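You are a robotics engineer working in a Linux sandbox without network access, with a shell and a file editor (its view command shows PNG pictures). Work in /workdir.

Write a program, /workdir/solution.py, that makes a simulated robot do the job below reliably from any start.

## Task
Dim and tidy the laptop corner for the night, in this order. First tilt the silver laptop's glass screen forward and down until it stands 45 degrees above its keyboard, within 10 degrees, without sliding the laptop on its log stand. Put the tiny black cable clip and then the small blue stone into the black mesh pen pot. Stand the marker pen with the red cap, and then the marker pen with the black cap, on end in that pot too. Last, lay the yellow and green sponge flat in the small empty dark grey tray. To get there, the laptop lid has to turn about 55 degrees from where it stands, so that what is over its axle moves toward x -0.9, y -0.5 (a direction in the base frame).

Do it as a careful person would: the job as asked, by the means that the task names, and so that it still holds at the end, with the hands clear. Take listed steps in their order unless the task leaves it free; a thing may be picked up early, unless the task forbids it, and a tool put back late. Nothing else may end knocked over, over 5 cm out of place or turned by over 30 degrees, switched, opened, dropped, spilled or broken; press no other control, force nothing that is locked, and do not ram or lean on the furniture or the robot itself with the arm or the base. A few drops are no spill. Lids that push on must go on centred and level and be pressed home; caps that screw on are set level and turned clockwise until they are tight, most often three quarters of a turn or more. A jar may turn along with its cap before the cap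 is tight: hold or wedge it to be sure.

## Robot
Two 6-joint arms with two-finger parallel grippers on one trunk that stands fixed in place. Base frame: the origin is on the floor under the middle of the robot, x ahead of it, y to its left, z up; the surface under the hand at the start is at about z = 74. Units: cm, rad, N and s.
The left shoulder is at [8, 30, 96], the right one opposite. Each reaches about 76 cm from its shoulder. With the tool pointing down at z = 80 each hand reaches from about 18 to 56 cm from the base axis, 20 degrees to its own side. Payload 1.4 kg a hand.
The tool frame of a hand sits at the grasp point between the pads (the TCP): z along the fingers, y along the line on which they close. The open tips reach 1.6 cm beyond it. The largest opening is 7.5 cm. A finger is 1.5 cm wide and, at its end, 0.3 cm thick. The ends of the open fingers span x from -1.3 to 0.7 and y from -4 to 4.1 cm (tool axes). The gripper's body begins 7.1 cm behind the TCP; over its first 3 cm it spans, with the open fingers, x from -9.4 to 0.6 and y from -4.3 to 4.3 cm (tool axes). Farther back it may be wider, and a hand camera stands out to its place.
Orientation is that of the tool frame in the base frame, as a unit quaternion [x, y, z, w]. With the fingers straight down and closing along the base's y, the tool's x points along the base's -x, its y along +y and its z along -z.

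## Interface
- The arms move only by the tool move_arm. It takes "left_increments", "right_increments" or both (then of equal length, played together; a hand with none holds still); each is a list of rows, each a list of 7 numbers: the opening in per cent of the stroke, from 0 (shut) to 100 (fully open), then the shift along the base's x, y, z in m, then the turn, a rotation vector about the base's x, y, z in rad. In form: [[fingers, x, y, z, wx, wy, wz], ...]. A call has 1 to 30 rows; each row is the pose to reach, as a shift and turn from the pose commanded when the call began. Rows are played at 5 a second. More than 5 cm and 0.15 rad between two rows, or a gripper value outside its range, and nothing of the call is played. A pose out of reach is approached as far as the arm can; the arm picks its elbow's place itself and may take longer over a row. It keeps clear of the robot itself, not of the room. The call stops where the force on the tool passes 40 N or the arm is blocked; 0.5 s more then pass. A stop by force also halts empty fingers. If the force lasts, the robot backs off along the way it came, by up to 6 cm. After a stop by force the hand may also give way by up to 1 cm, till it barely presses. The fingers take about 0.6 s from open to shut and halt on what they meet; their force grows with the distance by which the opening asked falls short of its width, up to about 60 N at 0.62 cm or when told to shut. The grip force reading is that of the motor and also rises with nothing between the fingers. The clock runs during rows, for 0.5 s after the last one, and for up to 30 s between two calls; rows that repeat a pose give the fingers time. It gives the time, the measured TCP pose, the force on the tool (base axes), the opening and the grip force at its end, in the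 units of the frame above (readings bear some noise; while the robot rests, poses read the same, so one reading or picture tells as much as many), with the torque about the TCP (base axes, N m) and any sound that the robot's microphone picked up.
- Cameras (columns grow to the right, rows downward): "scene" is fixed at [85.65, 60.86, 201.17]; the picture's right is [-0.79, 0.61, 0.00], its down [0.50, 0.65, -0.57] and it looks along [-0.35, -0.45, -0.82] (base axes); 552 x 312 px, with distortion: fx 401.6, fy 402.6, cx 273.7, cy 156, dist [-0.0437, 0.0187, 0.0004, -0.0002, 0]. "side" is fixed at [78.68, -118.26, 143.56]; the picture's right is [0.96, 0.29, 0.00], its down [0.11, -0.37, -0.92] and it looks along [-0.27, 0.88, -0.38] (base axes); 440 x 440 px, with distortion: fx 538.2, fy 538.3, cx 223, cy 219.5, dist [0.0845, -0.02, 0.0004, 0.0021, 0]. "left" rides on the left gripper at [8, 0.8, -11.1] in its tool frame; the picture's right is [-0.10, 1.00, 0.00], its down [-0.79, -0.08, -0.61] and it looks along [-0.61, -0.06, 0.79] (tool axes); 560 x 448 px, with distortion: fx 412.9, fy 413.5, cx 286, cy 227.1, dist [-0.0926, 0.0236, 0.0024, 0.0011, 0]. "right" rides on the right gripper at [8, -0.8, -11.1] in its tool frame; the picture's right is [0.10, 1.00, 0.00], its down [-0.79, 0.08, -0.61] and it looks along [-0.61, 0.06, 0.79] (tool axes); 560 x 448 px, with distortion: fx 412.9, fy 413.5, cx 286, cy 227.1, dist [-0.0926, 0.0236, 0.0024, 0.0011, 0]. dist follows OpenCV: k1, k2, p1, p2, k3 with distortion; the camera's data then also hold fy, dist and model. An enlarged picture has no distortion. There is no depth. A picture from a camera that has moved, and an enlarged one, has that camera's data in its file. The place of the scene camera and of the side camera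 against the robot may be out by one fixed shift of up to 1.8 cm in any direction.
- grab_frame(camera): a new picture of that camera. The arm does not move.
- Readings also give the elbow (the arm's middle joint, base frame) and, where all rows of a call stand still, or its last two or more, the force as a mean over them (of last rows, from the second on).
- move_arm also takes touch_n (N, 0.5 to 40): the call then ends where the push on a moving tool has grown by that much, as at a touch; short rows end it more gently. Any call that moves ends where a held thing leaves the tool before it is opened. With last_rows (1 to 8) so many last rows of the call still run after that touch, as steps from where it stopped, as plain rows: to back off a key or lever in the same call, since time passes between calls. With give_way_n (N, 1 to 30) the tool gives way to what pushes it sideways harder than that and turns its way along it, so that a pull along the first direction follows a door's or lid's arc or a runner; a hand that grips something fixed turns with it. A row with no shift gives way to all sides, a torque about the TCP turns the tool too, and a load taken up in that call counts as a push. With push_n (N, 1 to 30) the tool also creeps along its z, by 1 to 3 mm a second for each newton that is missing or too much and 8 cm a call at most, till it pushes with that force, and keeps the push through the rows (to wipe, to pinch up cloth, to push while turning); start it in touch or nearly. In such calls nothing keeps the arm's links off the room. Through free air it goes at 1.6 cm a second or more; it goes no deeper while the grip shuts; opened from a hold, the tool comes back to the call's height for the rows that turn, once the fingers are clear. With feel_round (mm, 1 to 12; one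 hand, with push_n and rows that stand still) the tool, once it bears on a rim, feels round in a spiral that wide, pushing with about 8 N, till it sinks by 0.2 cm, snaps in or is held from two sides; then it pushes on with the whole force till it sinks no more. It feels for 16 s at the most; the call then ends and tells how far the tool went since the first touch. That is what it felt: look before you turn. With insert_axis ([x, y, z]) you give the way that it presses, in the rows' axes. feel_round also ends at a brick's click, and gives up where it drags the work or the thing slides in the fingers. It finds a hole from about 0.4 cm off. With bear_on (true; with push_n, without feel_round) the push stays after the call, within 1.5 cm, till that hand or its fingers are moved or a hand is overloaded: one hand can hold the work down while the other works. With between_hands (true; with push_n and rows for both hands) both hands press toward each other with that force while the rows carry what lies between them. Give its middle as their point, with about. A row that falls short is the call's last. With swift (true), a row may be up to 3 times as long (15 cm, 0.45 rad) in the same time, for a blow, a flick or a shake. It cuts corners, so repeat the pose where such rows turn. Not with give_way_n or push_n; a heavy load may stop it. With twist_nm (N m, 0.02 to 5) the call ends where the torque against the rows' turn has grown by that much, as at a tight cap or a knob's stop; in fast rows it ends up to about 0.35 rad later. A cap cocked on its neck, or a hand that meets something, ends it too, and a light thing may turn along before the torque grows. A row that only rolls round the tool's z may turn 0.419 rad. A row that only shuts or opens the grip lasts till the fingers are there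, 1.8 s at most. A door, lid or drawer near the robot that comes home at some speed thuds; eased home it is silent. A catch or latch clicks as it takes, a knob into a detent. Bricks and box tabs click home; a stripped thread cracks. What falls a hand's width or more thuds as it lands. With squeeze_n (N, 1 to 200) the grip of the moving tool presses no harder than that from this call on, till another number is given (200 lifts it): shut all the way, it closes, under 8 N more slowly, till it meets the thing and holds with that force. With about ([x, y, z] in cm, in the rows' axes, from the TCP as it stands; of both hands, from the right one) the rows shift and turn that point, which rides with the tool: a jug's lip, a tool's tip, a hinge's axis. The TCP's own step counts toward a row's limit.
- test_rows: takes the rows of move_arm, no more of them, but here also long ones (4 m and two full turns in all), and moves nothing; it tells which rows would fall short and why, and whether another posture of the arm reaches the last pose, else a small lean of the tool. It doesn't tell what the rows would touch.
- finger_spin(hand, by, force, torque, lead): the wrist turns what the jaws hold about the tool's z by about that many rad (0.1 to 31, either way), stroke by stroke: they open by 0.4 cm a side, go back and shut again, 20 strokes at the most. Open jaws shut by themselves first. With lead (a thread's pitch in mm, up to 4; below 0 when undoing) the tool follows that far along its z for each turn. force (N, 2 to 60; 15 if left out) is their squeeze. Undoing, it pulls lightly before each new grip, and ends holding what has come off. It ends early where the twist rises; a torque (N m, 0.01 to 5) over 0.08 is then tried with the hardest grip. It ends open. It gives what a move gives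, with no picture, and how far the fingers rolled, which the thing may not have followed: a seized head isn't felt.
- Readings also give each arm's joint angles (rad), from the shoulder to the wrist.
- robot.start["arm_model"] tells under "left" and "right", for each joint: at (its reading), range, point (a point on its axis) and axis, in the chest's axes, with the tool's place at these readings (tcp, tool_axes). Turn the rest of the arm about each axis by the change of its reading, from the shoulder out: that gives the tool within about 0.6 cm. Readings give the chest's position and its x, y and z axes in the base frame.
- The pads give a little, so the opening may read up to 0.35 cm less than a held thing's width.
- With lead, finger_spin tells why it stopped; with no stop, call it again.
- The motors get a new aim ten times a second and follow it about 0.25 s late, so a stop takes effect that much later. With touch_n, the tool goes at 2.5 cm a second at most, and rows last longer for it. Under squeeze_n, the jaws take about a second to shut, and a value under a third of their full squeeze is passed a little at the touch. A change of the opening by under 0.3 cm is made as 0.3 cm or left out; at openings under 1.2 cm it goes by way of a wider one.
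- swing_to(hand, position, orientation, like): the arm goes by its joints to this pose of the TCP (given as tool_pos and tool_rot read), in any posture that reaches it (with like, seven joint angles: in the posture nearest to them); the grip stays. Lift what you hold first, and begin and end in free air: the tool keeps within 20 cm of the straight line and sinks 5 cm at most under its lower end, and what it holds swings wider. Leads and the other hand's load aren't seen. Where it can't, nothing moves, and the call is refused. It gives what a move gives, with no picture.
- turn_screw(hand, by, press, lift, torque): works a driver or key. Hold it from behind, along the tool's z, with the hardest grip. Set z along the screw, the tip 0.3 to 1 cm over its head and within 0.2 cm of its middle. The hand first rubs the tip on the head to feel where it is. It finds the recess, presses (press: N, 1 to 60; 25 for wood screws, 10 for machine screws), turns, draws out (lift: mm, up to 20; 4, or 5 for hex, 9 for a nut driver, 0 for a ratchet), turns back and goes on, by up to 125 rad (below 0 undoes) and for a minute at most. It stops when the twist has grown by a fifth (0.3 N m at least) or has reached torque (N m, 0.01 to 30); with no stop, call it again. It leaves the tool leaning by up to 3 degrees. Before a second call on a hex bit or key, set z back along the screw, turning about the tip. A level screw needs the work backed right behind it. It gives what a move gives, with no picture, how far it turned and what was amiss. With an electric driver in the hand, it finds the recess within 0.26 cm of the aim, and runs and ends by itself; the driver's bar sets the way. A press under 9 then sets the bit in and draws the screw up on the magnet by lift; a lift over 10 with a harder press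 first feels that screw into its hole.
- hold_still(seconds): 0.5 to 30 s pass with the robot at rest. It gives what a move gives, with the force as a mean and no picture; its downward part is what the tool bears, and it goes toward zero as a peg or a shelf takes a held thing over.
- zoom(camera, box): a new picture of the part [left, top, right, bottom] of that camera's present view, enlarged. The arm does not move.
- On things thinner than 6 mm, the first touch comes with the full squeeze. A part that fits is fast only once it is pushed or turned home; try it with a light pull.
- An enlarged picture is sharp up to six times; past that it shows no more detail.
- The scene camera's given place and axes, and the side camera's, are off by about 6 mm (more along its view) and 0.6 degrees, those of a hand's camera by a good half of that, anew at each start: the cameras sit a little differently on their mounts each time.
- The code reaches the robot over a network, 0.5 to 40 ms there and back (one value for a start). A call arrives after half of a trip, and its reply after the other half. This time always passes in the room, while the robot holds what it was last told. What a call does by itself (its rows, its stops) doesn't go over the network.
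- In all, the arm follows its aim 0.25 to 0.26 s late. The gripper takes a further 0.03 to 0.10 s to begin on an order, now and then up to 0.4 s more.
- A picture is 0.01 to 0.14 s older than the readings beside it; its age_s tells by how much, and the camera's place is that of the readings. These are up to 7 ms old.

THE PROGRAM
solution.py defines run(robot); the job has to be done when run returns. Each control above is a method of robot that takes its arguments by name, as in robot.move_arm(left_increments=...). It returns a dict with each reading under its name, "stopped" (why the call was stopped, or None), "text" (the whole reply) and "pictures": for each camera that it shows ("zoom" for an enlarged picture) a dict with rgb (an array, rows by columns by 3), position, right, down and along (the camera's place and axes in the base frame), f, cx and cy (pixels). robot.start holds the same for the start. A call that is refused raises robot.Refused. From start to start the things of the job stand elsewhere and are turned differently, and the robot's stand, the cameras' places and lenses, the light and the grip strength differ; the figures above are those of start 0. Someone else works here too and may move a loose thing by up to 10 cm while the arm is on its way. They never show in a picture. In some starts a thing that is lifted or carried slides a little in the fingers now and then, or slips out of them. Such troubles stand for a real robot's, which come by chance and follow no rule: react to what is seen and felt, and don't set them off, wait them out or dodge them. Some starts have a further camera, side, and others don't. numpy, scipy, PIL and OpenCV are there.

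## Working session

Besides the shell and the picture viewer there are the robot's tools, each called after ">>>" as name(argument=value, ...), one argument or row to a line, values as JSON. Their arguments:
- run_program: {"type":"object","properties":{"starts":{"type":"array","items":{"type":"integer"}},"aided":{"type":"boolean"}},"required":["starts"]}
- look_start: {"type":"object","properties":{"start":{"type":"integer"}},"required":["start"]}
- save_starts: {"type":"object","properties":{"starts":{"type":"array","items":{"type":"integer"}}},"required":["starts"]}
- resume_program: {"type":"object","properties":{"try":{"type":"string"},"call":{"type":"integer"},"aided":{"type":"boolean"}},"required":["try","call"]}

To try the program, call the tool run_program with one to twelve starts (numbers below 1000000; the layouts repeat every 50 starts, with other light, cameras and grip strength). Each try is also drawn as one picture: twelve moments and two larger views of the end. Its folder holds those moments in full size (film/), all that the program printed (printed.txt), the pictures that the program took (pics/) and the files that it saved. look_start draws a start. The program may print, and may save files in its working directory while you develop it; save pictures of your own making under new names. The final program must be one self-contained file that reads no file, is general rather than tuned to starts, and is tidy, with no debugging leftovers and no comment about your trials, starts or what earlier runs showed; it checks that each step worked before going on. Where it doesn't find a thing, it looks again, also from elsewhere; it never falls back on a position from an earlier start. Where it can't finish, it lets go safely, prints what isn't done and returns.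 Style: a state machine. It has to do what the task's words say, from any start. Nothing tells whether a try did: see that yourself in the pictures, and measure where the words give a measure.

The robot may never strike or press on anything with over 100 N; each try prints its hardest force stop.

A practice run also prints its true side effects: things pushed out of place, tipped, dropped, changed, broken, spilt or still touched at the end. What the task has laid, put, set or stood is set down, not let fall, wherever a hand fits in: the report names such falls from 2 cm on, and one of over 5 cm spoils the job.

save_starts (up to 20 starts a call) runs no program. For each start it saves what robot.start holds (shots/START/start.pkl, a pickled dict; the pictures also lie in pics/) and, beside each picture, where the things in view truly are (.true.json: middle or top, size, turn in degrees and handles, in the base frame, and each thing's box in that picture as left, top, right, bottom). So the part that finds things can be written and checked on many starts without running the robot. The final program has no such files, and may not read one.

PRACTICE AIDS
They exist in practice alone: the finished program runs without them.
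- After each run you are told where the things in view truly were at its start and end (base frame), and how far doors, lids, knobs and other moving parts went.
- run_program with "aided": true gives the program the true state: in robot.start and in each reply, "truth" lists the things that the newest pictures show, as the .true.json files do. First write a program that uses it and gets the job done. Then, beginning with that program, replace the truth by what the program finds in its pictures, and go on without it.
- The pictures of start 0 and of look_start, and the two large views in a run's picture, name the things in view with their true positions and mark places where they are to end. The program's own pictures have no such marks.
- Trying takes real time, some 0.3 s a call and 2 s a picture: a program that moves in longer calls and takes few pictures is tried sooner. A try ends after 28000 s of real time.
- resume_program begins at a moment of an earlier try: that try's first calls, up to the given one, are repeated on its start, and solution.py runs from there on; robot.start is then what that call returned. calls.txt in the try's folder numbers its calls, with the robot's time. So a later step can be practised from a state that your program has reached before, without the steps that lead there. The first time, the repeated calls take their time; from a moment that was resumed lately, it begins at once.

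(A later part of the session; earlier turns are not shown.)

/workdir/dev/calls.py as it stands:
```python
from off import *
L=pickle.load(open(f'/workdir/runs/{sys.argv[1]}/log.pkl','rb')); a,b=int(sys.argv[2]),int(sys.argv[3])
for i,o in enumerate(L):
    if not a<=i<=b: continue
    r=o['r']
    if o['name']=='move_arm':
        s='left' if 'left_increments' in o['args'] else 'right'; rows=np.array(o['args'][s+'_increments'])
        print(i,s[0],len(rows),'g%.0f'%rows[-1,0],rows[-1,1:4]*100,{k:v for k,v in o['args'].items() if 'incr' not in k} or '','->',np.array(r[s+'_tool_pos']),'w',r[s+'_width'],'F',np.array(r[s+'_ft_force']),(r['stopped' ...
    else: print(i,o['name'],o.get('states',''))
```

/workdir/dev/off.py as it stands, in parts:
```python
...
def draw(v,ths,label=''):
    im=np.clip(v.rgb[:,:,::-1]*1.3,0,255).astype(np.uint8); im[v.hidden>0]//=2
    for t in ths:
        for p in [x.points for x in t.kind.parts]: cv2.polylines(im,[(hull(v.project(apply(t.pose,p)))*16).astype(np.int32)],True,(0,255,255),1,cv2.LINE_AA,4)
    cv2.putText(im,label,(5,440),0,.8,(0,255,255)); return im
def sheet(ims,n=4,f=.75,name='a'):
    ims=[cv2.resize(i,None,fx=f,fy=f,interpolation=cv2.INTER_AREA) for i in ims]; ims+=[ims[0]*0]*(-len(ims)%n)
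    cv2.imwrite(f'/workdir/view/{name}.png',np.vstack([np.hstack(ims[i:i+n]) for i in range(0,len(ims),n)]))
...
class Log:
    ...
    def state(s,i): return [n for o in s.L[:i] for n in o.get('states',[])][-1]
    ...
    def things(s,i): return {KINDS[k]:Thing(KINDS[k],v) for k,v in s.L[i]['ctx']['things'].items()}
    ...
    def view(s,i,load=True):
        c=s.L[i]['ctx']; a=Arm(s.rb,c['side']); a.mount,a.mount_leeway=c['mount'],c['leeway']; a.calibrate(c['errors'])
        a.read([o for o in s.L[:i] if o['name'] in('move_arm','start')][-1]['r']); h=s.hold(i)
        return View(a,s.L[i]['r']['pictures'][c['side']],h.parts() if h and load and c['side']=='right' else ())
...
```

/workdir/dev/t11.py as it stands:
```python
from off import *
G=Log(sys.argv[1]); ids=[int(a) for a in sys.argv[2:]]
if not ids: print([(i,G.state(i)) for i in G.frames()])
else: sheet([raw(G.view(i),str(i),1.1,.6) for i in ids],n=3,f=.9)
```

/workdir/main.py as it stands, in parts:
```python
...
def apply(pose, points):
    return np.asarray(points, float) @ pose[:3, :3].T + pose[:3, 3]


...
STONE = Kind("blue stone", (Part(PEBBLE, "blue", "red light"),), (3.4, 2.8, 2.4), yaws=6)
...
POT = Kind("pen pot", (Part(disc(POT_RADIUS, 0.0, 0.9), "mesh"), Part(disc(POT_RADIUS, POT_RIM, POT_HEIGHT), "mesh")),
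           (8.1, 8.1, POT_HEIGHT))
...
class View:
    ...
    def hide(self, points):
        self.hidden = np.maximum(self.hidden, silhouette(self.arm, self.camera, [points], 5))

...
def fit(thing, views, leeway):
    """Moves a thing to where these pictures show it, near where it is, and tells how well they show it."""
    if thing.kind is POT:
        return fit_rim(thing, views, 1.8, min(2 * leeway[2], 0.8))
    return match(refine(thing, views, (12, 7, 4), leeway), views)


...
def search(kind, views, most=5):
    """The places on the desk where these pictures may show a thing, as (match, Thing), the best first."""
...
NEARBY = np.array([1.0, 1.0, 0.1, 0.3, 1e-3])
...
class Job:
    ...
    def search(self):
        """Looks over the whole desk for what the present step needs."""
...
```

>>> run_program(
  starts=[0,4],
  aided=true,
)

```text
start 0: the program ran to its end; ended at 622 s after 284 calls; force stops 0; side effects: none; picture: runs/015_start0/film.png
truly, at the start (base frame, cm): laptop lid middle [59.0, 22.9, 95.8], turned to 100.1 degrees (shut 0.0, open 125.0); cable clip middle [33.7, -32.7, 75.1], turned 128.0 degrees; pen pot middle [57.4, -14.1, 78.9], turned 97.0 degrees; blue stone middle [41.6, -8.6, 75.2], turned 84.0 degrees; marker pen middle [46.5, -32.9, 74.9], turned -79.0 degrees; pen pot top [57.4, -14.1, 74.4], turned 97.0 degrees; marker pen middle [48.6, -14.6, 74.9], turned 90.0 degrees; sponge middle [33.1, -13.3, 75.6]; parts tray top [55.6, -32.6, 74.3], turned -84.0 degrees; laptop control key middle [39.7, 27.0, 84.2], slid to -0.0 (shut 0.0, open 0.2); laptop caps key middle [43.5, 29.2, 84.2], slid to -0.0 (shut 0.0, open 0.2); laptop shift key middle [42.1, 27.1, 84.2], slid to -0.0 (shut 0.0, open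 0.2); laptop function key middle [40.8, 25.1, 84.2], slid to -0.0 (shut 0.0, open 0.2); laptop tab key middle [45.3, 30.2, 84.2], slid to -0.0 (shut 0.0, open 0.2); laptop a key middle [44.6, 27.3, 84.2], slid to -0.0 (shut 0.0, open 0.2); laptop q key middle [46.4, 28.3, 84.2], slid to -0.0 (shut 0.0, open 0.2)
truly, at the end (base frame, cm): laptop lid middle [50.1, 17.8, 92.4], turned to 42.7 degrees (shut 0.0, open 125.0); cable clip middle [60.5, -12.0, 75.5], turned 178.0 degrees; pen pot middle [58.5, -13.2, 78.9], turned 88.0 degrees; blue stone middle [56.5, -12.4, 75.6], turned 62.0 degrees; marker pen middle [57.2, -12.7, 80.7], turned 91.0 degrees; pen pot top [58.5, -13.2, 74.4], turned 88.0 degrees; marker pen middle [59.1, -11.8, 80.8], turned -82.0 degrees; sponge middle [54.9, -32.5, 76.0]; parts tray top [55.2, -32.7, 74.3], turned -85.0 degrees; laptop caps key middle [43.5, 29.2, 84.2], slid to -0.0 (shut 0.0, open 0.2); laptop shift key middle [42.1, 27.1, 84.2], slid to -0.0 (shut 0.0, open 0.2); laptop tab key middle [45.3, 30.2, 84.2], slid to -0.0 (shut 0.0, open 0.2); laptop escape key middle [47.2, 31.3, 84.2], slid to -0.0 (shut 0.0, open 0.2); laptop a key middle [44.6, 27.3, 84.2], slid to -0.0 (shut 0.0, open 0.2); laptop q key middle [46.4, 28.3, 84.2], slid to -0.0 (shut 0.0, open 0.2); computer mouse middle [41.5, -58.1, 76.1], turned -92.0 degrees
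truly, parts that move: laptop lid turns from 0 (shut) to 125 (open) degrees: 100.1 at the start, 42.7 to 100.1 on the way, 42.7 at the end; laptop control key slides from 0 (shut) to 2 (open) mm: -0 at the start, -0 to -0 on the way, -0 at the end; laptop caps key slides from 0 (shut) to 2 (open) mm: -0 at the start, -0 to -0 on the way, -0 at the end; laptop shift key slides from 0 (shut) to 2 (open) mm: -0 at the start, -0 to -0 on the way, -0 at the end; laptop function key slides from 0 (shut) to 2 (open) mm: -0 at the start, -0 to -0 on the way, -0 at the end; laptop tab key slides from 0 (shut) to 2 (open) mm: -0 at the start, -0 to -0 on the way, -0 at the end; laptop a key slides from 0 (shut) to 2 (open) mm: -0 at the start, -0 to -0 on the way, -0 at the end; laptop q key slides from 0 (shut) to 2 (open) mm: -0 at the start, -0 to -0 on the way, -0 at the end
[0 t0] survey
[17 t25] find_lid
[26 t70] tilt_lid
[33 t94] check_lid
The screen stands at 43 degrees.
Done: tilt the laptop's screen to 45 degrees.
[35 t96] approach
[39 t105] grasp
[45 t118] aim
[47 t125] put_in
[56 t144] check_pot
lying {'cable clip': array([1.4, 0.6])}
Done: put the cable clip into the pot.
[60 t151] approach
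[64 t159] grasp
[72 t175] aim
[74 t181] put_in
[81 t197] check_pot
lying {'blue stone': array([-1.8, -0.2]), 'cable clip': array([1.4, 0.6])}
Setback in CHECK_POT: the blue stone lies beside the pot
[85 t204] recover
[85 t204] search
[109 t250] check_pot
lying {'blue stone': array([-1.8,  0. ]), 'cable clip': array([1.6, 0.8])}
Done: put the blue stone into the pot.
[113 t266] approach
[117 t274] search
[133 t298] approach
[137 t314] grasp
[142 t326] aim
Setback in AIM: stopped in row 7 (right hand): the held thing left the tool; the commanded pose is now the measured one
[143 t328] recover
[144 t329] search
[160 t352] approach
[164 t366] grasp
Setback in GRASP: stopped in row 9 (right hand): the held thing left the tool; the commanded pose is now the measured one
[169 t379] recover
[170 t380] search
[186 t404] approach
[190 t419] grasp
[198 t435] aim
[200 t440] stand
in hand 0.73 [-0.17 -0.02  0.06  0.    0.03]
short 0.23
grain 0.059
[209 t459] check_pot
standing marker with the red cap 0.68 [[ 1.39 -2.32  0.74]
 [-1.98  3.41 11.49]]
Done: stand the marker with the red cap in the pot.
[213 t469] approach
[218 t491] grasp
[223 t503] aim
[225 t508] stand
in hand 0.0 [-0.27  0.05  0.1  -0.    0.04]
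short 1.94
grain 0.025
[234 t528] stand
in hand 0.0 [-0.24  0.06  0.12 -0.   -0.01]
short 2.06
grain 0.038
[244 t545] stand
in hand 0.0 [ 0.    0.03  0.12  0.01 -0.01]
short 0.09
grain 0.047
[253 t560] check_pot
standing marker with the red cap 0.78 [[-1.02 -2.31  0.75]
 [-1.55  3.63 11.9 ]]
standing marker with the black cap 0.65 [[ 2.34 -1.34  1.93]
 [-2.68  3.76 12.35]]
Done: stand the marker with the black cap in the pot.
[257 t569] approach
[261 t577] grasp
[267 t590] aim
[269 t594] lay
[278 t609] check_tray
sponge 0.82 [5.03 3.69] [-0.3  -0.31  0.15 -0.   -0.  ]
Done: lay the sponge in the tray.
[282 t617] finish
cpu 134 calls 285

start 4: the program did not end by itself; ended at 1206 s after 570 calls; force stops 0; side effects: none; picture: runs/015_start4/film.png
truly, at the start (base frame, cm): laptop lid middle [59.0, 27.9, 95.8], turned to 100.1 degrees (shut 0.0, open 125.0); cable clip middle [34.2, -19.5, 75.1], turned -96.0 degrees; pen pot middle [55.4, -9.0, 78.9], turned 78.0 degrees; blue stone middle [42.9, -8.3, 75.2], turned 22.0 degrees; marker pen middle [35.6, -30.4, 74.9], turned 143.0 degrees; pen pot top [55.4, -9.0, 74.4], turned 78.0 degrees; marker pen middle [47.6, -15.3, 74.9], turned 88.0 degrees; sponge middle [31.6, -10.1, 75.6]; parts tray top [56.0, -22.0, 74.3], turned -90.0 degrees; laptop function key middle [40.8, 30.1, 84.2], slid to -0.0 (shut 0.0, open 0.2); laptop control key middle [39.7, 32.0, 84.2], slid to -0.0 (shut 0.0, open 0.2); laptop alt key middle [41.9, 28.2, 84.2], slid to -0.0 (shut 0.0, open 0.2); laptop shift key middle [42.1, 32.1, 84.2], slid to -0.0 (shut 0.0, open 0.2); laptop z key middle [43.8, 29.3, 84.2], slid to -0.0 (shut 0.0, open 0.2); laptop a key middle [44.6, 32.3, 84.2], slid to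 -0.0 (shut 0.0, open 0.2); laptop caps key middle [43.5, 34.2, 84.2], slid to -0.0 (shut 0.0, open 0.2)
truly, at the end (base frame, cm): laptop lid middle [50.3, 22.9, 92.6], turned to 44.3 degrees (shut 0.0, open 125.0); cable clip middle [57.0, -8.2, 75.5], turned 16.0 degrees; pen pot middle [54.9, -7.5, 78.9], turned 81.0 degrees; blue stone middle [54.3, -6.0, 75.8], turned 30.0 degrees; marker pen middle [35.6, -30.4, 74.9], turned 143.0 degrees; pen pot top [54.9, -7.5, 74.4], turned 81.0 degrees; marker pen middle [47.6, -15.3, 74.9], turned 88.0 degrees; sponge middle [31.6, -10.1, 75.6]; parts tray top [56.0, -22.0, 74.3], turned -90.0 degrees; charging pad middle [51.2, -45.0, 74.5], turned -90.0 degrees; computer mouse middle [41.5, -53.1, 76.1], turned -92.0 degrees; computer mouse scroll wheel middle [44.2, -52.9, 76.7], turned to -0.0 degrees (shut 0.0, open 360.0); parts tray middle [56.0, -22.0, 74.8], turned -90.0 degrees; laptop control key middle [39.7, 32.0, 84.2], slid to -0.0 (shut 0.0, open 0.2); laptop shift key middle [42.1, 32.1, 84.2], slid to -0.0 (shut 0.0, open 0.2); laptop function key middle [40.8, 30.1, 84.2], slid to -0.0 (shut 0.0, open 0.2)
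truly, parts that move: laptop lid turns from 0 (shut) to 125 (open) degrees: 100.1 at the start, 44.3 to 100.1 on the way, 44.3 at the end; laptop function key slides from 0 (shut) to 2 (open) mm: -0 at the start, -0 to -0 on the way, -0 at the end; laptop control key slides from 0 (shut) to 2 (open) mm: -0 at the start, -0 to -0 on the way, -0 at the end; laptop alt key slides from 0 (shut) to 2 (open) mm: -0 at the start, -0 to -0 on the way, -0 at the end; laptop shift key slides from 0 (shut) to 2 (open) mm: -0 at the start, -0 to -0 on the way, -0 at the end; laptop z key slides from 0 (shut) to 2 (open) mm: -0 at the start, -0 to -0 on the way, -0 at the end; laptop a key slides from 0 (shut) to 2 (open) mm: -0 at the start, -0 to -0 on the way, -0 at the end; laptop caps key slides from 0 (shut) to 2 (open) mm: -0 at the start, -0 to -0 on the way, -0 at the end
[0 t0] survey
[17 t25] find_lid
[26 t68] tilt_lid
[33 t94] check_lid
The screen stands at 45 degrees.
Done: tilt the laptop's screen to 45 degrees.
[35 t96] approach
[39 t106] grasp
[44 t118] aim
[46 t125] put_in
Setback in PUT_IN: the pot is not where it was
[48 t131] recover
[49 t133] aim
[51 t139] put_in
[60 t158] check_pot
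lying {'cable clip': array([1. , 0.8])}
Setback in CHECK_POT: the cable clip lies beside the pot
[64 t165] recover
[64 t165] search
[88 t210] check_pot
lying {'cable clip': array([1.4, 0.6])}
Setback in CHECK_POT: the cable clip lies beside the pot
[92 t226] recover
[92 t226] search
[116 t274] check_pot
lying {'cable clip': array([ 2. , -0.4])}
Done: put the cable clip into the pot.
[120 t289] approach
[124 t299] grasp
[132 t315] aim
[134 t321] put_in
[142 t339] check_pot
lying {'blue stone': array([-0.6,  1.4]), 'cable clip': array([ 2.4, -1.2])}
Done: put the blue stone into the pot.
[146 t346] approach
[150 t354] search
[166 t376] approach
[170 t390] search
[186 t413] approach
[190 t430] search
[206 t453] approach
[210 t468] search
[226 t492] approach
[230 t506] search
[246 t530] approach
[250 t548] search
[266 t572] approach
[270 t587] search
[286 t610] approach
[290 t625] search
[306 t648] approach
[310 t664] search
[326 t687] approach
[330 t704] search
[346 t727] approach
[350 t743] search
[366 t766] approach
[370 t782] search
[386 t806] approach
[390 t821] search
[406 t845] approach
[410 t862] search
[426 t886] approach
[430 t904] search
[446 t928] approach
[450 t945] search
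[466 t969] approach
[470 t987] search
[486 t1011] approach
[490 t1030] search
[506 t1055] approach
[510 t1076] search
[526 t1101] approach
[530 t1120] search
[546 t1145] approach
[550 t1162] search
[566 t1187] approach
```

```bash
cd /workdir; ls runs/015_start4 runs/015_start0; tail -5 runs/015_start4/calls.txt; tail -5 runs/015_start4/printed.txt; cd dev; python3 t11.py 015_start0
```

```text
runs/015_start0:
calls.txt
film
film.png
log.pkl
pics
printed.txt
solution.py

runs/015_start4:
calls.txt
film
film.png
pics
printed.txt
solution.py
566 1187.2 s grab_frame
567 1200.7 s move_arm
568 1200.7 s grab_frame
569 1205.8 s move_arm
570 1205.8 s grab_frame
[526 t1101] approach
[530 t1120] search
[546 t1145] approach
[550 t1162] search
[566 t1187] approach
[(3, 'survey'), (5, 'survey'), (7, 'survey'), (9, 'survey'), (11, 'survey'), (13, 'survey'), (15, 'survey'), (17, 'survey'), (20, 'find_lid'), (22, 'find_lid'), (24, 'find_lid'), (26, 'find_lid'), (35, 'check_lid'), (37, 'approach'), (39, 'approach'), (47, 'aim'), (49, 'put_in'), (58, 'check_pot'), (60, 'check_pot'), (62, 'approach'), (64, 'approach'), (74, 'aim'), (76, 'put_in'), (83, 'check_pot'), (85, 'check_pot'), (87, 'search'), (89, 'search'), (91, 'search'), (93, 'search'), (95, 'search'), (97, 'search'), (99, 'search'), (101, 'search'), (103, 'search'), (105, 'search'), (107, 'search'), (109, 'search'), (111, 'check_pot'), (113, 'check_pot'), (115, 'approach'), (117, 'approach'), (119, 'search'), (121, 'search'), (123, 'search'), (125, 'search'), (127, 'search'), (129, 'search'), (131, 'search'), (133, 'search'), (135, 'approach'), (137, 'approach'), (146, 'search'), (148, 'search'), (150, 'search'), (152, 'search'), (154, 'search'), (156, 'search'), (158, 'search'), (160, 'search'), (162, 'approach'), (164, 'approach'),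 (172, 'search'), (174, 'search'), (176, 'search'), (178, 'search'), (180, 'search'), (182, 'search'), (184, 'search'), (186, 'search'), (188, 'approach'), (190, 'approach'), (200, 'aim'), (202, 'stand'), (207, 'stand'), (211, 'check_pot'), (213, 'check_pot'), (215, 'approach'), (218, 'approach'), (225, 'aim'), (227, 'stand'), (233, 'stand'), (236, 'stand'), (243, 'stand'), (246, 'stand'), (251, 'stand'), (255, 'check_pot'), (257, 'check_pot'), (259, 'approach'), (261, 'approach'), (269, 'aim'), (280, 'check_tray'), (282, 'check_tray')]
```

View /workdir/runs/015_start0/film.png

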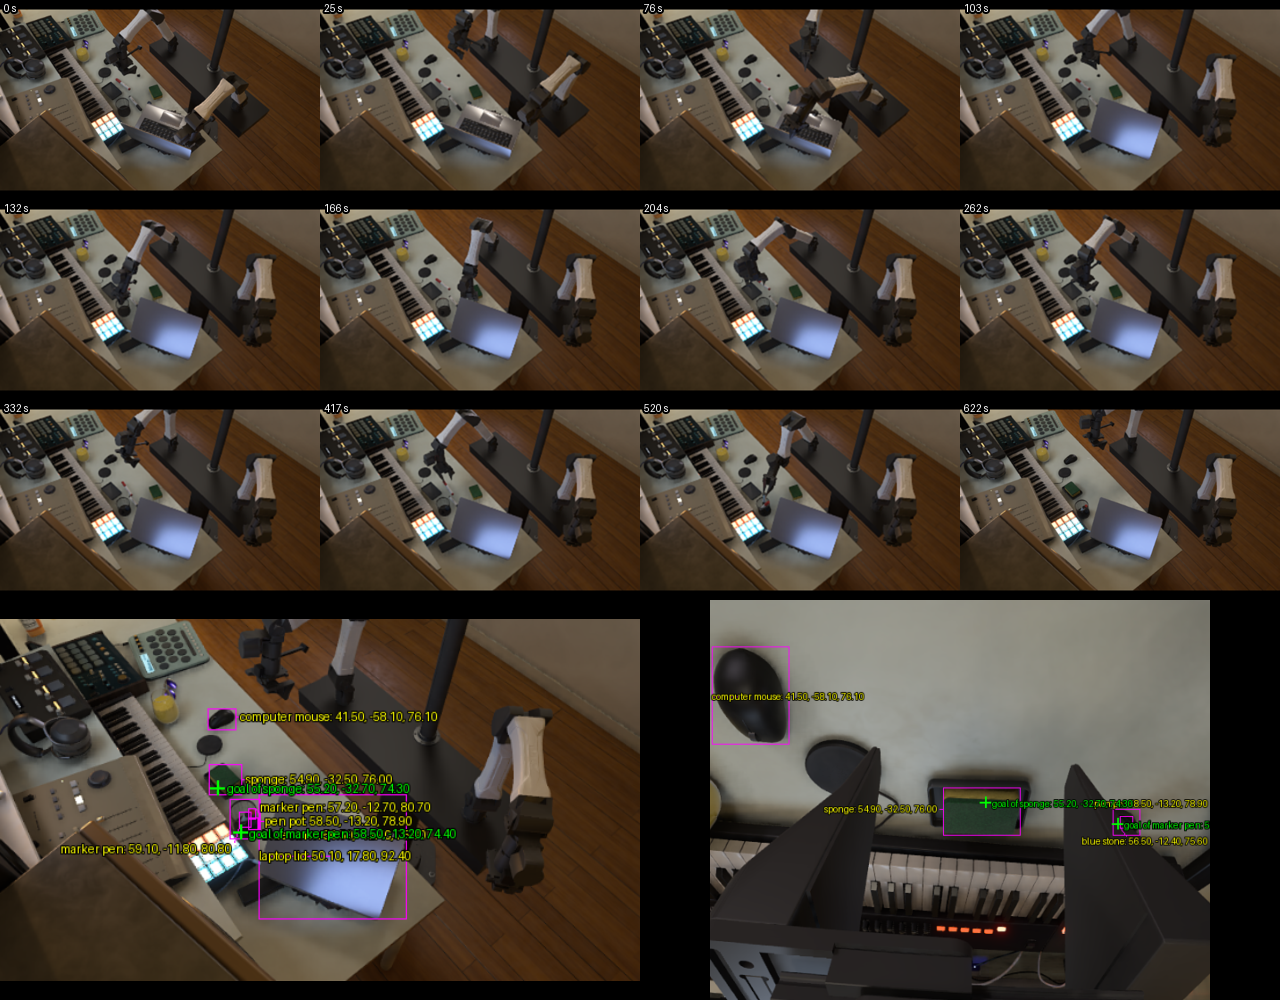

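```bash
cd /workdir/dev; python3 t11.py 015_start0 83 85 115 117 135 137 162 164 227; python3 calls.py 015_start0 135 146;  python3 calls.py 015_start0 162 172; python3 calls.py 015_start0 188 200; cat > tr.py <<'EOF'
from off import *
G=Log(sys.argv[1]); last={}
for i,o in enumerate(G.L):
    seen={}
    for t in o['r'].get('truth',[]):
        if t['name'] in('cable clip','blue stone','marker pen','sponge','parts tray','pen pot') and 'centre' in t: seen.setdefault(t['name'],[]).append(np.array(t['centre']))
    for n,cs in seen.items():
        for c in cs:
            if not any(np.linalg.norm(c-p)<.25 for p in last.get(n,[])): print(i,G.state(i) if i>1 else '',n,c)
        last[n]=cs+[p for p in last.get(n,[])][:2-len(cs)] if n=='marker pen' else cs
EOF
python3 tr.py 015_start0
```

```text
135 grab_frame 
136 r 6 g61 [ 1.33 -6.69 -3.3 ]  -> [ 45.96 -32.07  81.66] w 4.55 F [-4.2  1.5  1. ]  
137 grab_frame ['grasp']
138 r 5 g61 [-0.45 -0.03 -3.59] {'touch_n': 18.0} -> [ 45.73 -32.11  78.25] w 4.55 F [ 1.   0.3 -0.1]  
139 r 4 g61 [-0.22  0.01 -0.17] {'touch_n': 18.0} -> [ 45.52 -32.09  77.96] w 4.55 F [-0.7 -0.3  1. ]  
140 r 5 g61 [-0.08 -0.02 -2.39] {'touch_n': 18.0} -> [ 45.48 -32.09  75.68] w 4.55 F [-1.7  0.4  0.5]  
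141 r 4 g0 [0. 0. 0.] {'squeeze_n': 25} -> [ 45.36 -32.11  75.63] w 1.94 F [-1.8  0.2  2.1]  
142 r 9 g0 [ 0.19 -0.03  5.94]  -> [ 44.92 -31.99  80.3 ] w 1.94 F [ 0.4 -0.3 -1.9]  ['aim']
143 r 18 g0 [10.12  7.74 10.93]  -> [ 50.24 -29.24  85.78] w 0.0 F [ 0.1  1.4 -0.6] stopped in row 7 (right hand): the held thing left the tool; the commanded pose is now the ['recover']
144 r 4 g0 [0. 0. 0.] {'squeeze_n': 25} -> [ 50.25 -29.25  85.79] w 0.0 F [-0.9  0.5  0.1]  ['search']
145 r 10 g100 [-10.2    0.82  10.21]  -> [ 40.1  -28.45  95.75] w 7.48 F [3.5 0.3 1. ]  
146 grab_frame 
162 grab_frame 
163 r 6 g61 [-0.34 -6.68 -3.08]  -> [ 46.42 -33.12  81.77] w 4.73 F [-3.6  2.1  0.4]  
164 grab_frame ['grasp']
165 r 5 g61 [-0.31 -0.1  -3.71] {'touch_n': 18.0} -> [ 46.49 -33.45  78.51] w 4.73 F [-0.1  0.7  1.3]  
166 r 4 g61 [-0.42  0.23 -0.46] {'touch_n': 18.0} -> [ 46.11 -33.27  78.  ] w 4.73 F [0.7 0.2 1.6]  
167 r 6 g61 [-0.03  0.05 -2.48] {'touch_n': 18.0} -> [ 45.98 -33.17  75.61] w 4.73 F [-1.4  0.3  3.8]  
168 r 4 g0 [0. 0. 0.] {'squeeze_n': 25} -> [ 45.92 -33.11  75.62] w 1.72 F [-3.7  0.3  3.3]  
169 r 9 g0 [ 0.17 -0.08  5.93]  -> [ 45.68 -33.21  80.44] w 0.0 F [ 0.1 -0.1  0.1] stopped in row 9 (right hand): the held thing left the tool; the commanded pose is now the ['recover']
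170 r 4 g0 [0. 0. 0.] {'squeeze_n': 25} -> [ 45.68 -33.21  80.45] w 0.0 F [-0.5 -0.2  0.4]  ['search']
171 r 18 g100 [-5.56  4.82 15.57]  -> [ 40.23 -28.37  95.84] w 7.5 F [ 1.6 -1.  -0.2]  
172 grab_frame 
188 grab_frame 
189 r 6 g61 [-0.52 -6.62 -3.15]  -> [ 45.14 -33.31  81.71] w 4.71 F [-3.5  1.4  0.3]  
190 grab_frame ['grasp']
191 r 5 g61 [-0.04 -0.11 -3.72] {'touch_n': 18.0} -> [ 45.54 -33.65  78.22] w 4.71 F [0.6 1.1 0.8]  
192 r 4 g61 [-0.39  0.19 -0.17] {'touch_n': 18.0} -> [ 45.08 -33.37  77.87] w 4.71 F [ 1.8 -1.2  0.5]  
193 r 4 g61 [ 0.08 -0.09  0.19] {'touch_n': 18.0} -> [ 45.04 -33.46  77.86] w 4.71 F [-0.9  0.3  0.1]  
194 r 4 g61 [0.14 0.06 0.19] {'touch_n': 18.0} -> [ 45.04 -33.38  77.92] w 4.71 F [-1.8  0.7  0.5]  
195 r 6 g61 [ 0.07 -0.01 -2.4 ] {'touch_n': 18.0} -> [ 45.39 -33.41  75.96] w 4.71 F [-1.4 -0.3  0.7]  
196 r 4 g61 [-0.27  0.03 -0.41] {'touch_n': 18.0} -> [ 45.24 -33.44  75.67] w 4.71 F [-2.4  0.3  2.4]  
197 r 4 g0 [0. 0. 0.] {'squeeze_n': 25} -> [ 45.15 -33.37  75.63] w 1.69 F [-0.3 -0.5  1.5]  
198 r 9 g0 [ 0.02 -0.04  5.92]  -> [ 44.5  -33.22  80.38] w 1.69 F [ 0.  -0.5 -1.9]  ['aim']
199 r 20 g0 [10.46  8.97 10.79]  -> [ 55.3  -24.38  92.11] w 1.69 F [-7.7 -0.9 -1.8]  
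200 grab_frame ['stand']
0  cable clip [ 33.7 -32.7  75.1]
0  pen pot [ 57.4 -14.1  78.9]
0  blue stone [41.6 -8.6 75.2]
0  marker pen [ 46.5 -32.9  74.9]
0  marker pen [ 48.6 -14.6  74.9]
0  sponge [ 33.1 -13.3  75.6]
36 approach parts tray [ 55.6 -32.6  74.8]
45 grasp cable clip [ 33.3 -32.8  80.4]
46 aim cable clip [ 55.9 -24.7  91.8]
48 put_in cable clip [ 58.2 -13.6  86.2]
50 put_in cable clip [ 58.1 -13.7  85.4]
52 put_in cable clip [ 58.4 -13.6  83. ]
53 put_in cable clip [ 58.1 -13.6  81.5]
54 put_in cable clip [ 59.2 -13.3  75.5]
71 grasp blue stone [41.4 -8.4 75.2]
72 grasp blue stone [40.7 -8.9 80. ]
73 aim blue stone [ 55.4 -24.1  91.1]
75 put_in blue stone [ 57.9 -14.3  87.5]
77 put_in blue stone [ 57.8 -14.   85.5]
78 put_in blue stone [ 57.7 -14.   82.3]
79 put_in cable clip [ 59.  -13.4  75.5]
79 put_in pen pot [ 56.8 -14.3  78.9]
79 put_in blue stone [ 55.  -13.9  75.6]
116 approach marker pen [ 44.5 -27.   74.9]
142 grasp marker pen [ 44.  -27.   79.5]
143 aim marker pen [ 46.5 -28.   75. ]
169 grasp marker pen [ 45.4 -28.1  75. ]
198 grasp marker pen [ 44.7 -28.   79.7]
199 aim marker pen [ 51.1 -25.9  89.3]
201 stand marker pen [ 58.7 -15.4  92.8]
203 stand marker pen [ 58.6 -15.1  90.9]
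204 stand marker pen [ 58.7 -14.8  84.3]
205 stand marker pen [ 58.5 -14.9  84.1]
206 stand marker pen [ 58.5 -14.9  81.2]
208 stand marker pen [ 58.6 -14.5  81.2]
209 stand cable clip [ 58.9 -13.   75.5]
209 stand marker pen [ 56.3 -13.9  80.5]
223 grasp marker pen [ 47.8 -14.8  79. ]
224 aim marker pen [ 51.4 -25.5  89.5]
226 stand marker pen [ 55.2 -15.5  93.3]
228 stand marker pen [ 55.  -15.2  91.5]
229 stand marker pen [ 55.2 -15.   84.4]
230 stand cable clip [ 59.6 -12.6  75.5]
230 stand pen pot [ 57.7 -13.9  78.9]
230 stand blue stone [ 55.9 -13.6  75.7]
230 stand marker pen [ 57.7 -13.2  80.5]
230 stand marker pen [ 56.  -14.8  83.4]
231 stand blue stone [ 56.3 -13.9  76.1]
231 stand marker pen [ 58.1 -13.   80.6]
231 stand marker pen [ 56.5 -15.1  83.2]
234 stand cable clip [ 59.  -13.3  75.5]
234 stand pen pot [ 57.  -14.5  78.9]
234 stand blue stone [ 55.5 -14.4  75.6]
234 stand marker pen [ 57.4 -13.7  80.6]
234 stand marker pen [ 53.9 -15.1  90.8]
235 stand marker pen [ 58.4 -12.4  94.2]
237 stand marker pen [ 58.9 -12.9  91.6]
238 stand marker pen [ 58.6 -13.   91.3]
239 stand cable clip [ 60.9 -12.3  75.5]
239 stand pen pot [ 58.7 -13.2  78.9]
239 stand blue stone [ 57.3 -12.8  75.6]
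239 stand marker pen [ 58.7 -12.9  84.8]
240 stand blue stone [ 57.9 -12.7  76.1]
240 stand marker pen [ 58.2 -13.6  80.8]
240 stand marker pen [ 59.6 -12.8  83.6]
241 stand marker pen [ 58.5 -13.8  80.9]
242 stand blue stone [ 56.6 -12.4  75.6]
242 stand marker pen [ 58.1 -12.9  80.5]
244 stand cable clip [ 60.4 -12.5  75.5]
244 stand marker pen [ 56.8 -14.3  80.9]
244 stand marker pen [ 57.7 -13.1  90.1]
245 stand marker pen [ 58.  -12.9  80.6]
245 stand marker pen [ 58.7 -13.3  93.4]
247 stand marker pen [ 59.2 -13.6  92. ]
248 stand marker pen [ 58.7 -13.7  90.8]
249 stand marker pen [ 57.4 -12.8  80.6]
249 stand marker pen [ 59.1 -13.7  84.4]
250 stand marker pen [ 59.  -13.7  81.2]
252 stand cable clip [ 60.5 -12.   75.5]
252 stand marker pen [ 59.1 -11.8  80.8]
267 grasp sponge [ 32.8 -13.4  80.8]
268 aim sponge [ 44.8 -38.7  91.9]
270 lay sponge [ 55.4 -32.7  82.5]
271 lay sponge [ 55.7 -32.4  78.1]
272 lay sponge [ 55.6 -32.4  77.6]
274 lay sponge [ 55.3 -32.4  77.6]
275 lay sponge [ 56.1 -32.4  77.5]
276 lay sponge [ 55.6 -32.4  76. ]
277 lay sponge [ 55.2 -32.5  76. ]
277 lay parts tray [ 55.5 -32.7  74.8]
278 lay sponge [ 54.9 -32.5  76. ]
278 lay parts tray [ 55.2 -32.7  74.8]
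```

View /workdir/view/a.png

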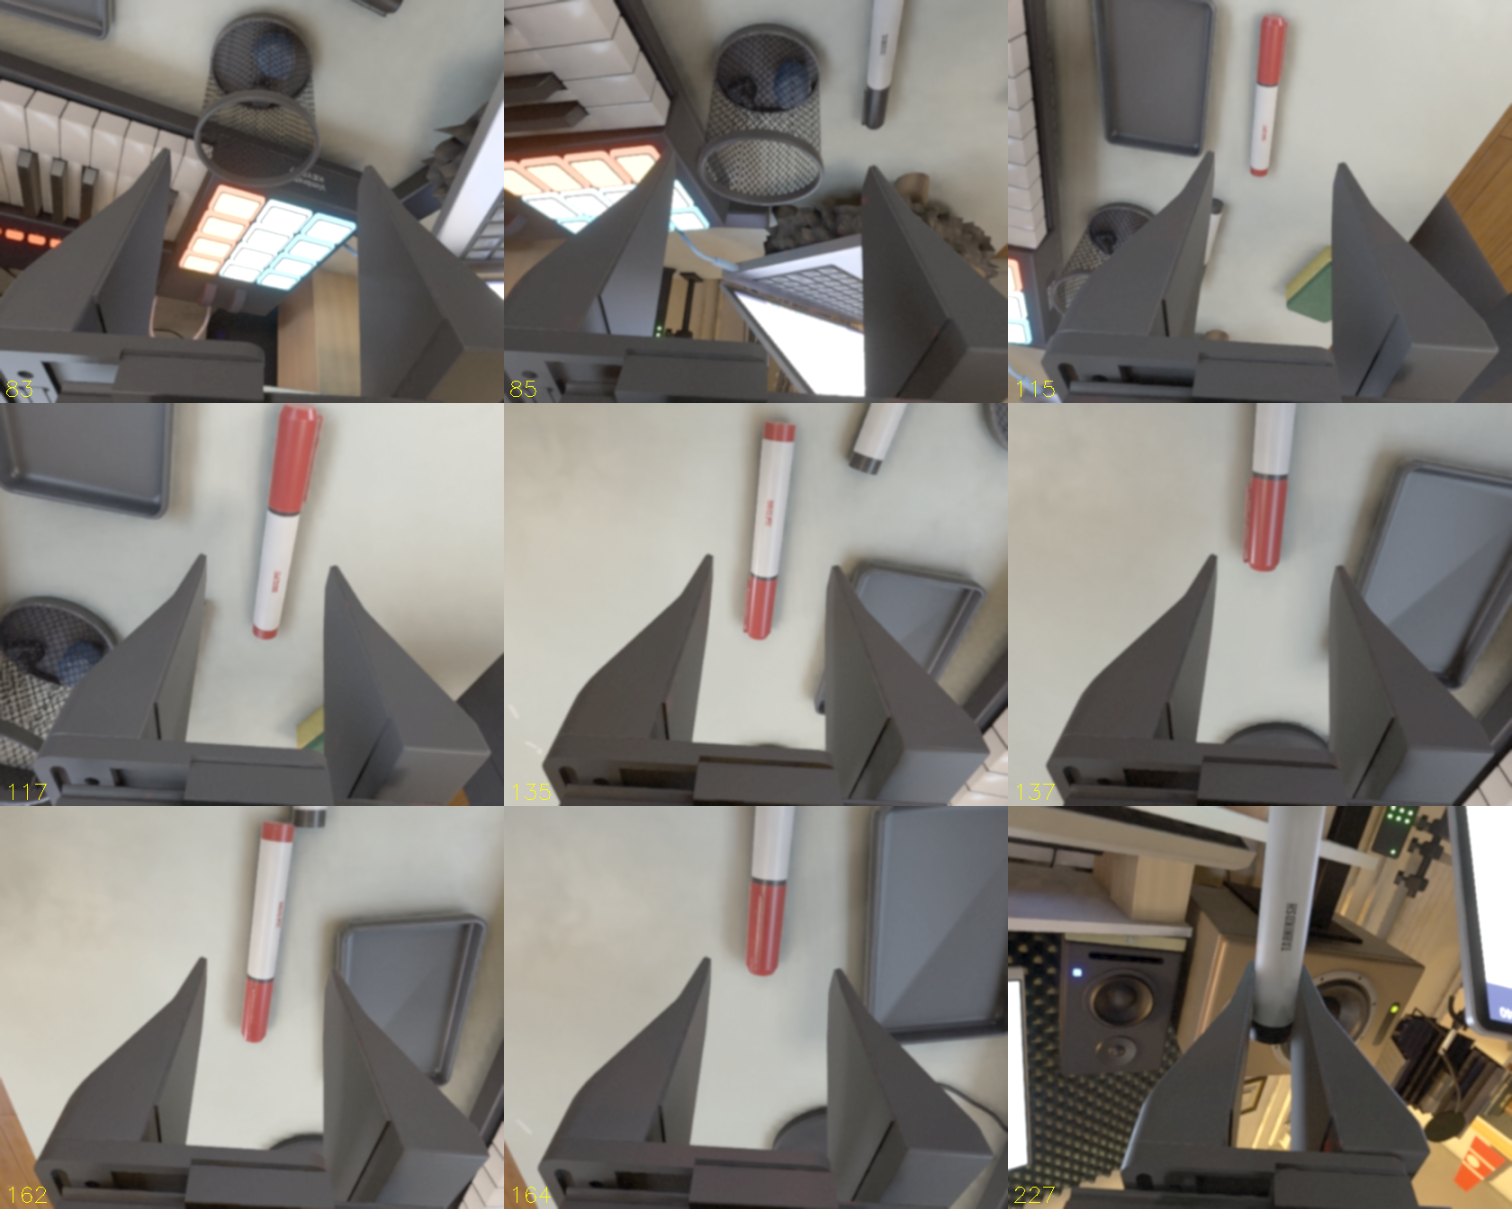

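```bash
cd /workdir/dev && ls ../runs/015_start4/pics | head -70 | tr '\n' ' '; cat > t24.py <<'EOF'
from off import *
G=Log('015_start0'); V=[G.view(i) for i in (83,85)]; pot=G.things(83)[POT]; print(fit(pot,V,NEARBY),pot.state)
for v in V: v.hide(apply(pot.pose,POT.points))
F=search(STONE,V); print([(round(q,2),t.state) for q,t in F])
sheet([draw(v,[t for q,t in F]) for v in V],2,1)
EOF
python3 t24.py
```

```text
000_left.json 000_left.png 000_right.json 000_right.png 000_scene.json 000_scene.png 000_side.json 000_side.png 003_right.json 003_right.png 006_right.json 006_right.png 008_right.json 008_right.png 010_right.json 010_right.png 013_right.json 013_right.png 015_right.json 015_right.png 018_right.json 018_right.png 020_right.json 020_right.png 024_right.json 024_right.png 026_right.json 026_right.png 029_left.json 029_left.png 032_left.json 032_left.png 045_right.json 045_right.png 048_right.json 048_right.png 050_right.json 050_right.png 060_right.json 060_right.png 062_right.json 062_right.png 066_right.json 066_right.png 069_right.json 069_right.png 079_right.json 079_right.png 082_right.json 082_right.png 084_right.json 084_right.png 086_right.json 086_right.png 089_right.json 089_right.png 091_right.json 091_right.png 093_right.json 093_right.png 095_right.json 095_right.png 098_right.json 098_right.png 100_right.json 100_right.png 103_right.json 103_right.png 105_right.json 105_right.png 0.7951717270276661 [ 56.94 -13.8   73.83   0.26   0.  ]
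[(np.float64(0.6), array([68.37, 10.48, 73.97,  1.66,  0.  ])), (np.float64(0.34), array([65.21, 10.49, 74.  ,  0.94, -0.  ])), (np.float64(0.32), array([70.02, -3.17, 74.  ,  2.41,  0.  ])), (np.float64(0.29), array([69.99,  0.42, 73.98,  1.47,  0.  ])), (np.float64(0.22), array([68.43,  6.34, 74.  ,  1.58,  0.  ]))]
```

View /workdir/view/a.png

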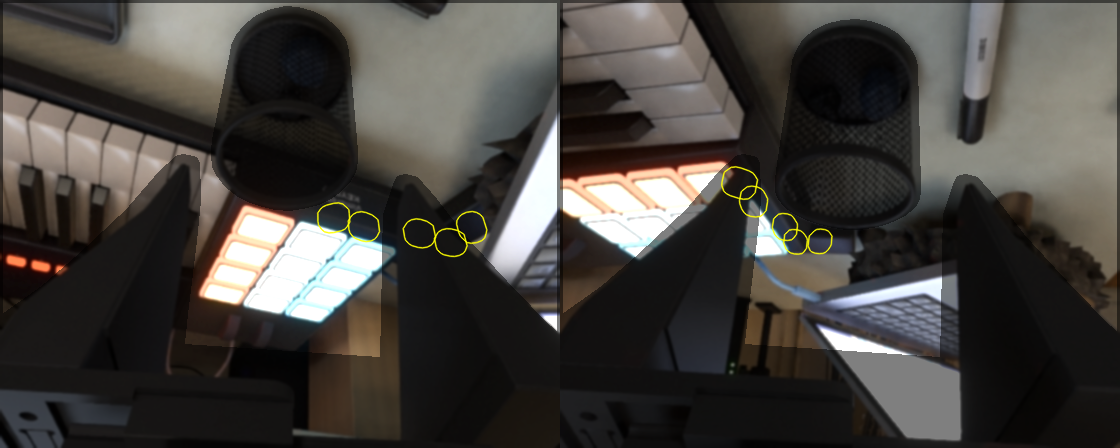

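```bash
cd /workdir/dev && cat > pics.py <<'EOF'
import sys,glob,cv2,numpy as np
run=sys.argv[1]; calls=[int(l.split()[0]) for l in open(f'../runs/{run}/calls.txt') if 'grab_frame' in l]
P=[p for p in sorted(glob.glob(f'../runs/{run}/pics/*.png'),key=lambda p:int(p.split('/')[-1].split('_')[0])) if '/000_' not in p]
ims=[]
for c in map(int,sys.argv[2:]):
    im=cv2.imread(P[calls.index(c)]); im=np.clip(255*(im/255)**.6*1.1,0,255).astype(np.uint8); cv2.putText(im,str(c),(5,440),0,.8,(0,255,255)); ims.append(cv2.resize(im,None,fx=.9,fy=.9))
ims+=[ims[0]*0]*(-len(ims)%3); cv2.imwrite('../view/a.png',np.vstack([np.hstack(ims[i:i+3]) for i in range(0,len(ims),3)]))
EOF
python3 pics.py 015_start4 46 48 62 64 148 150
```

```text
(no output)
```

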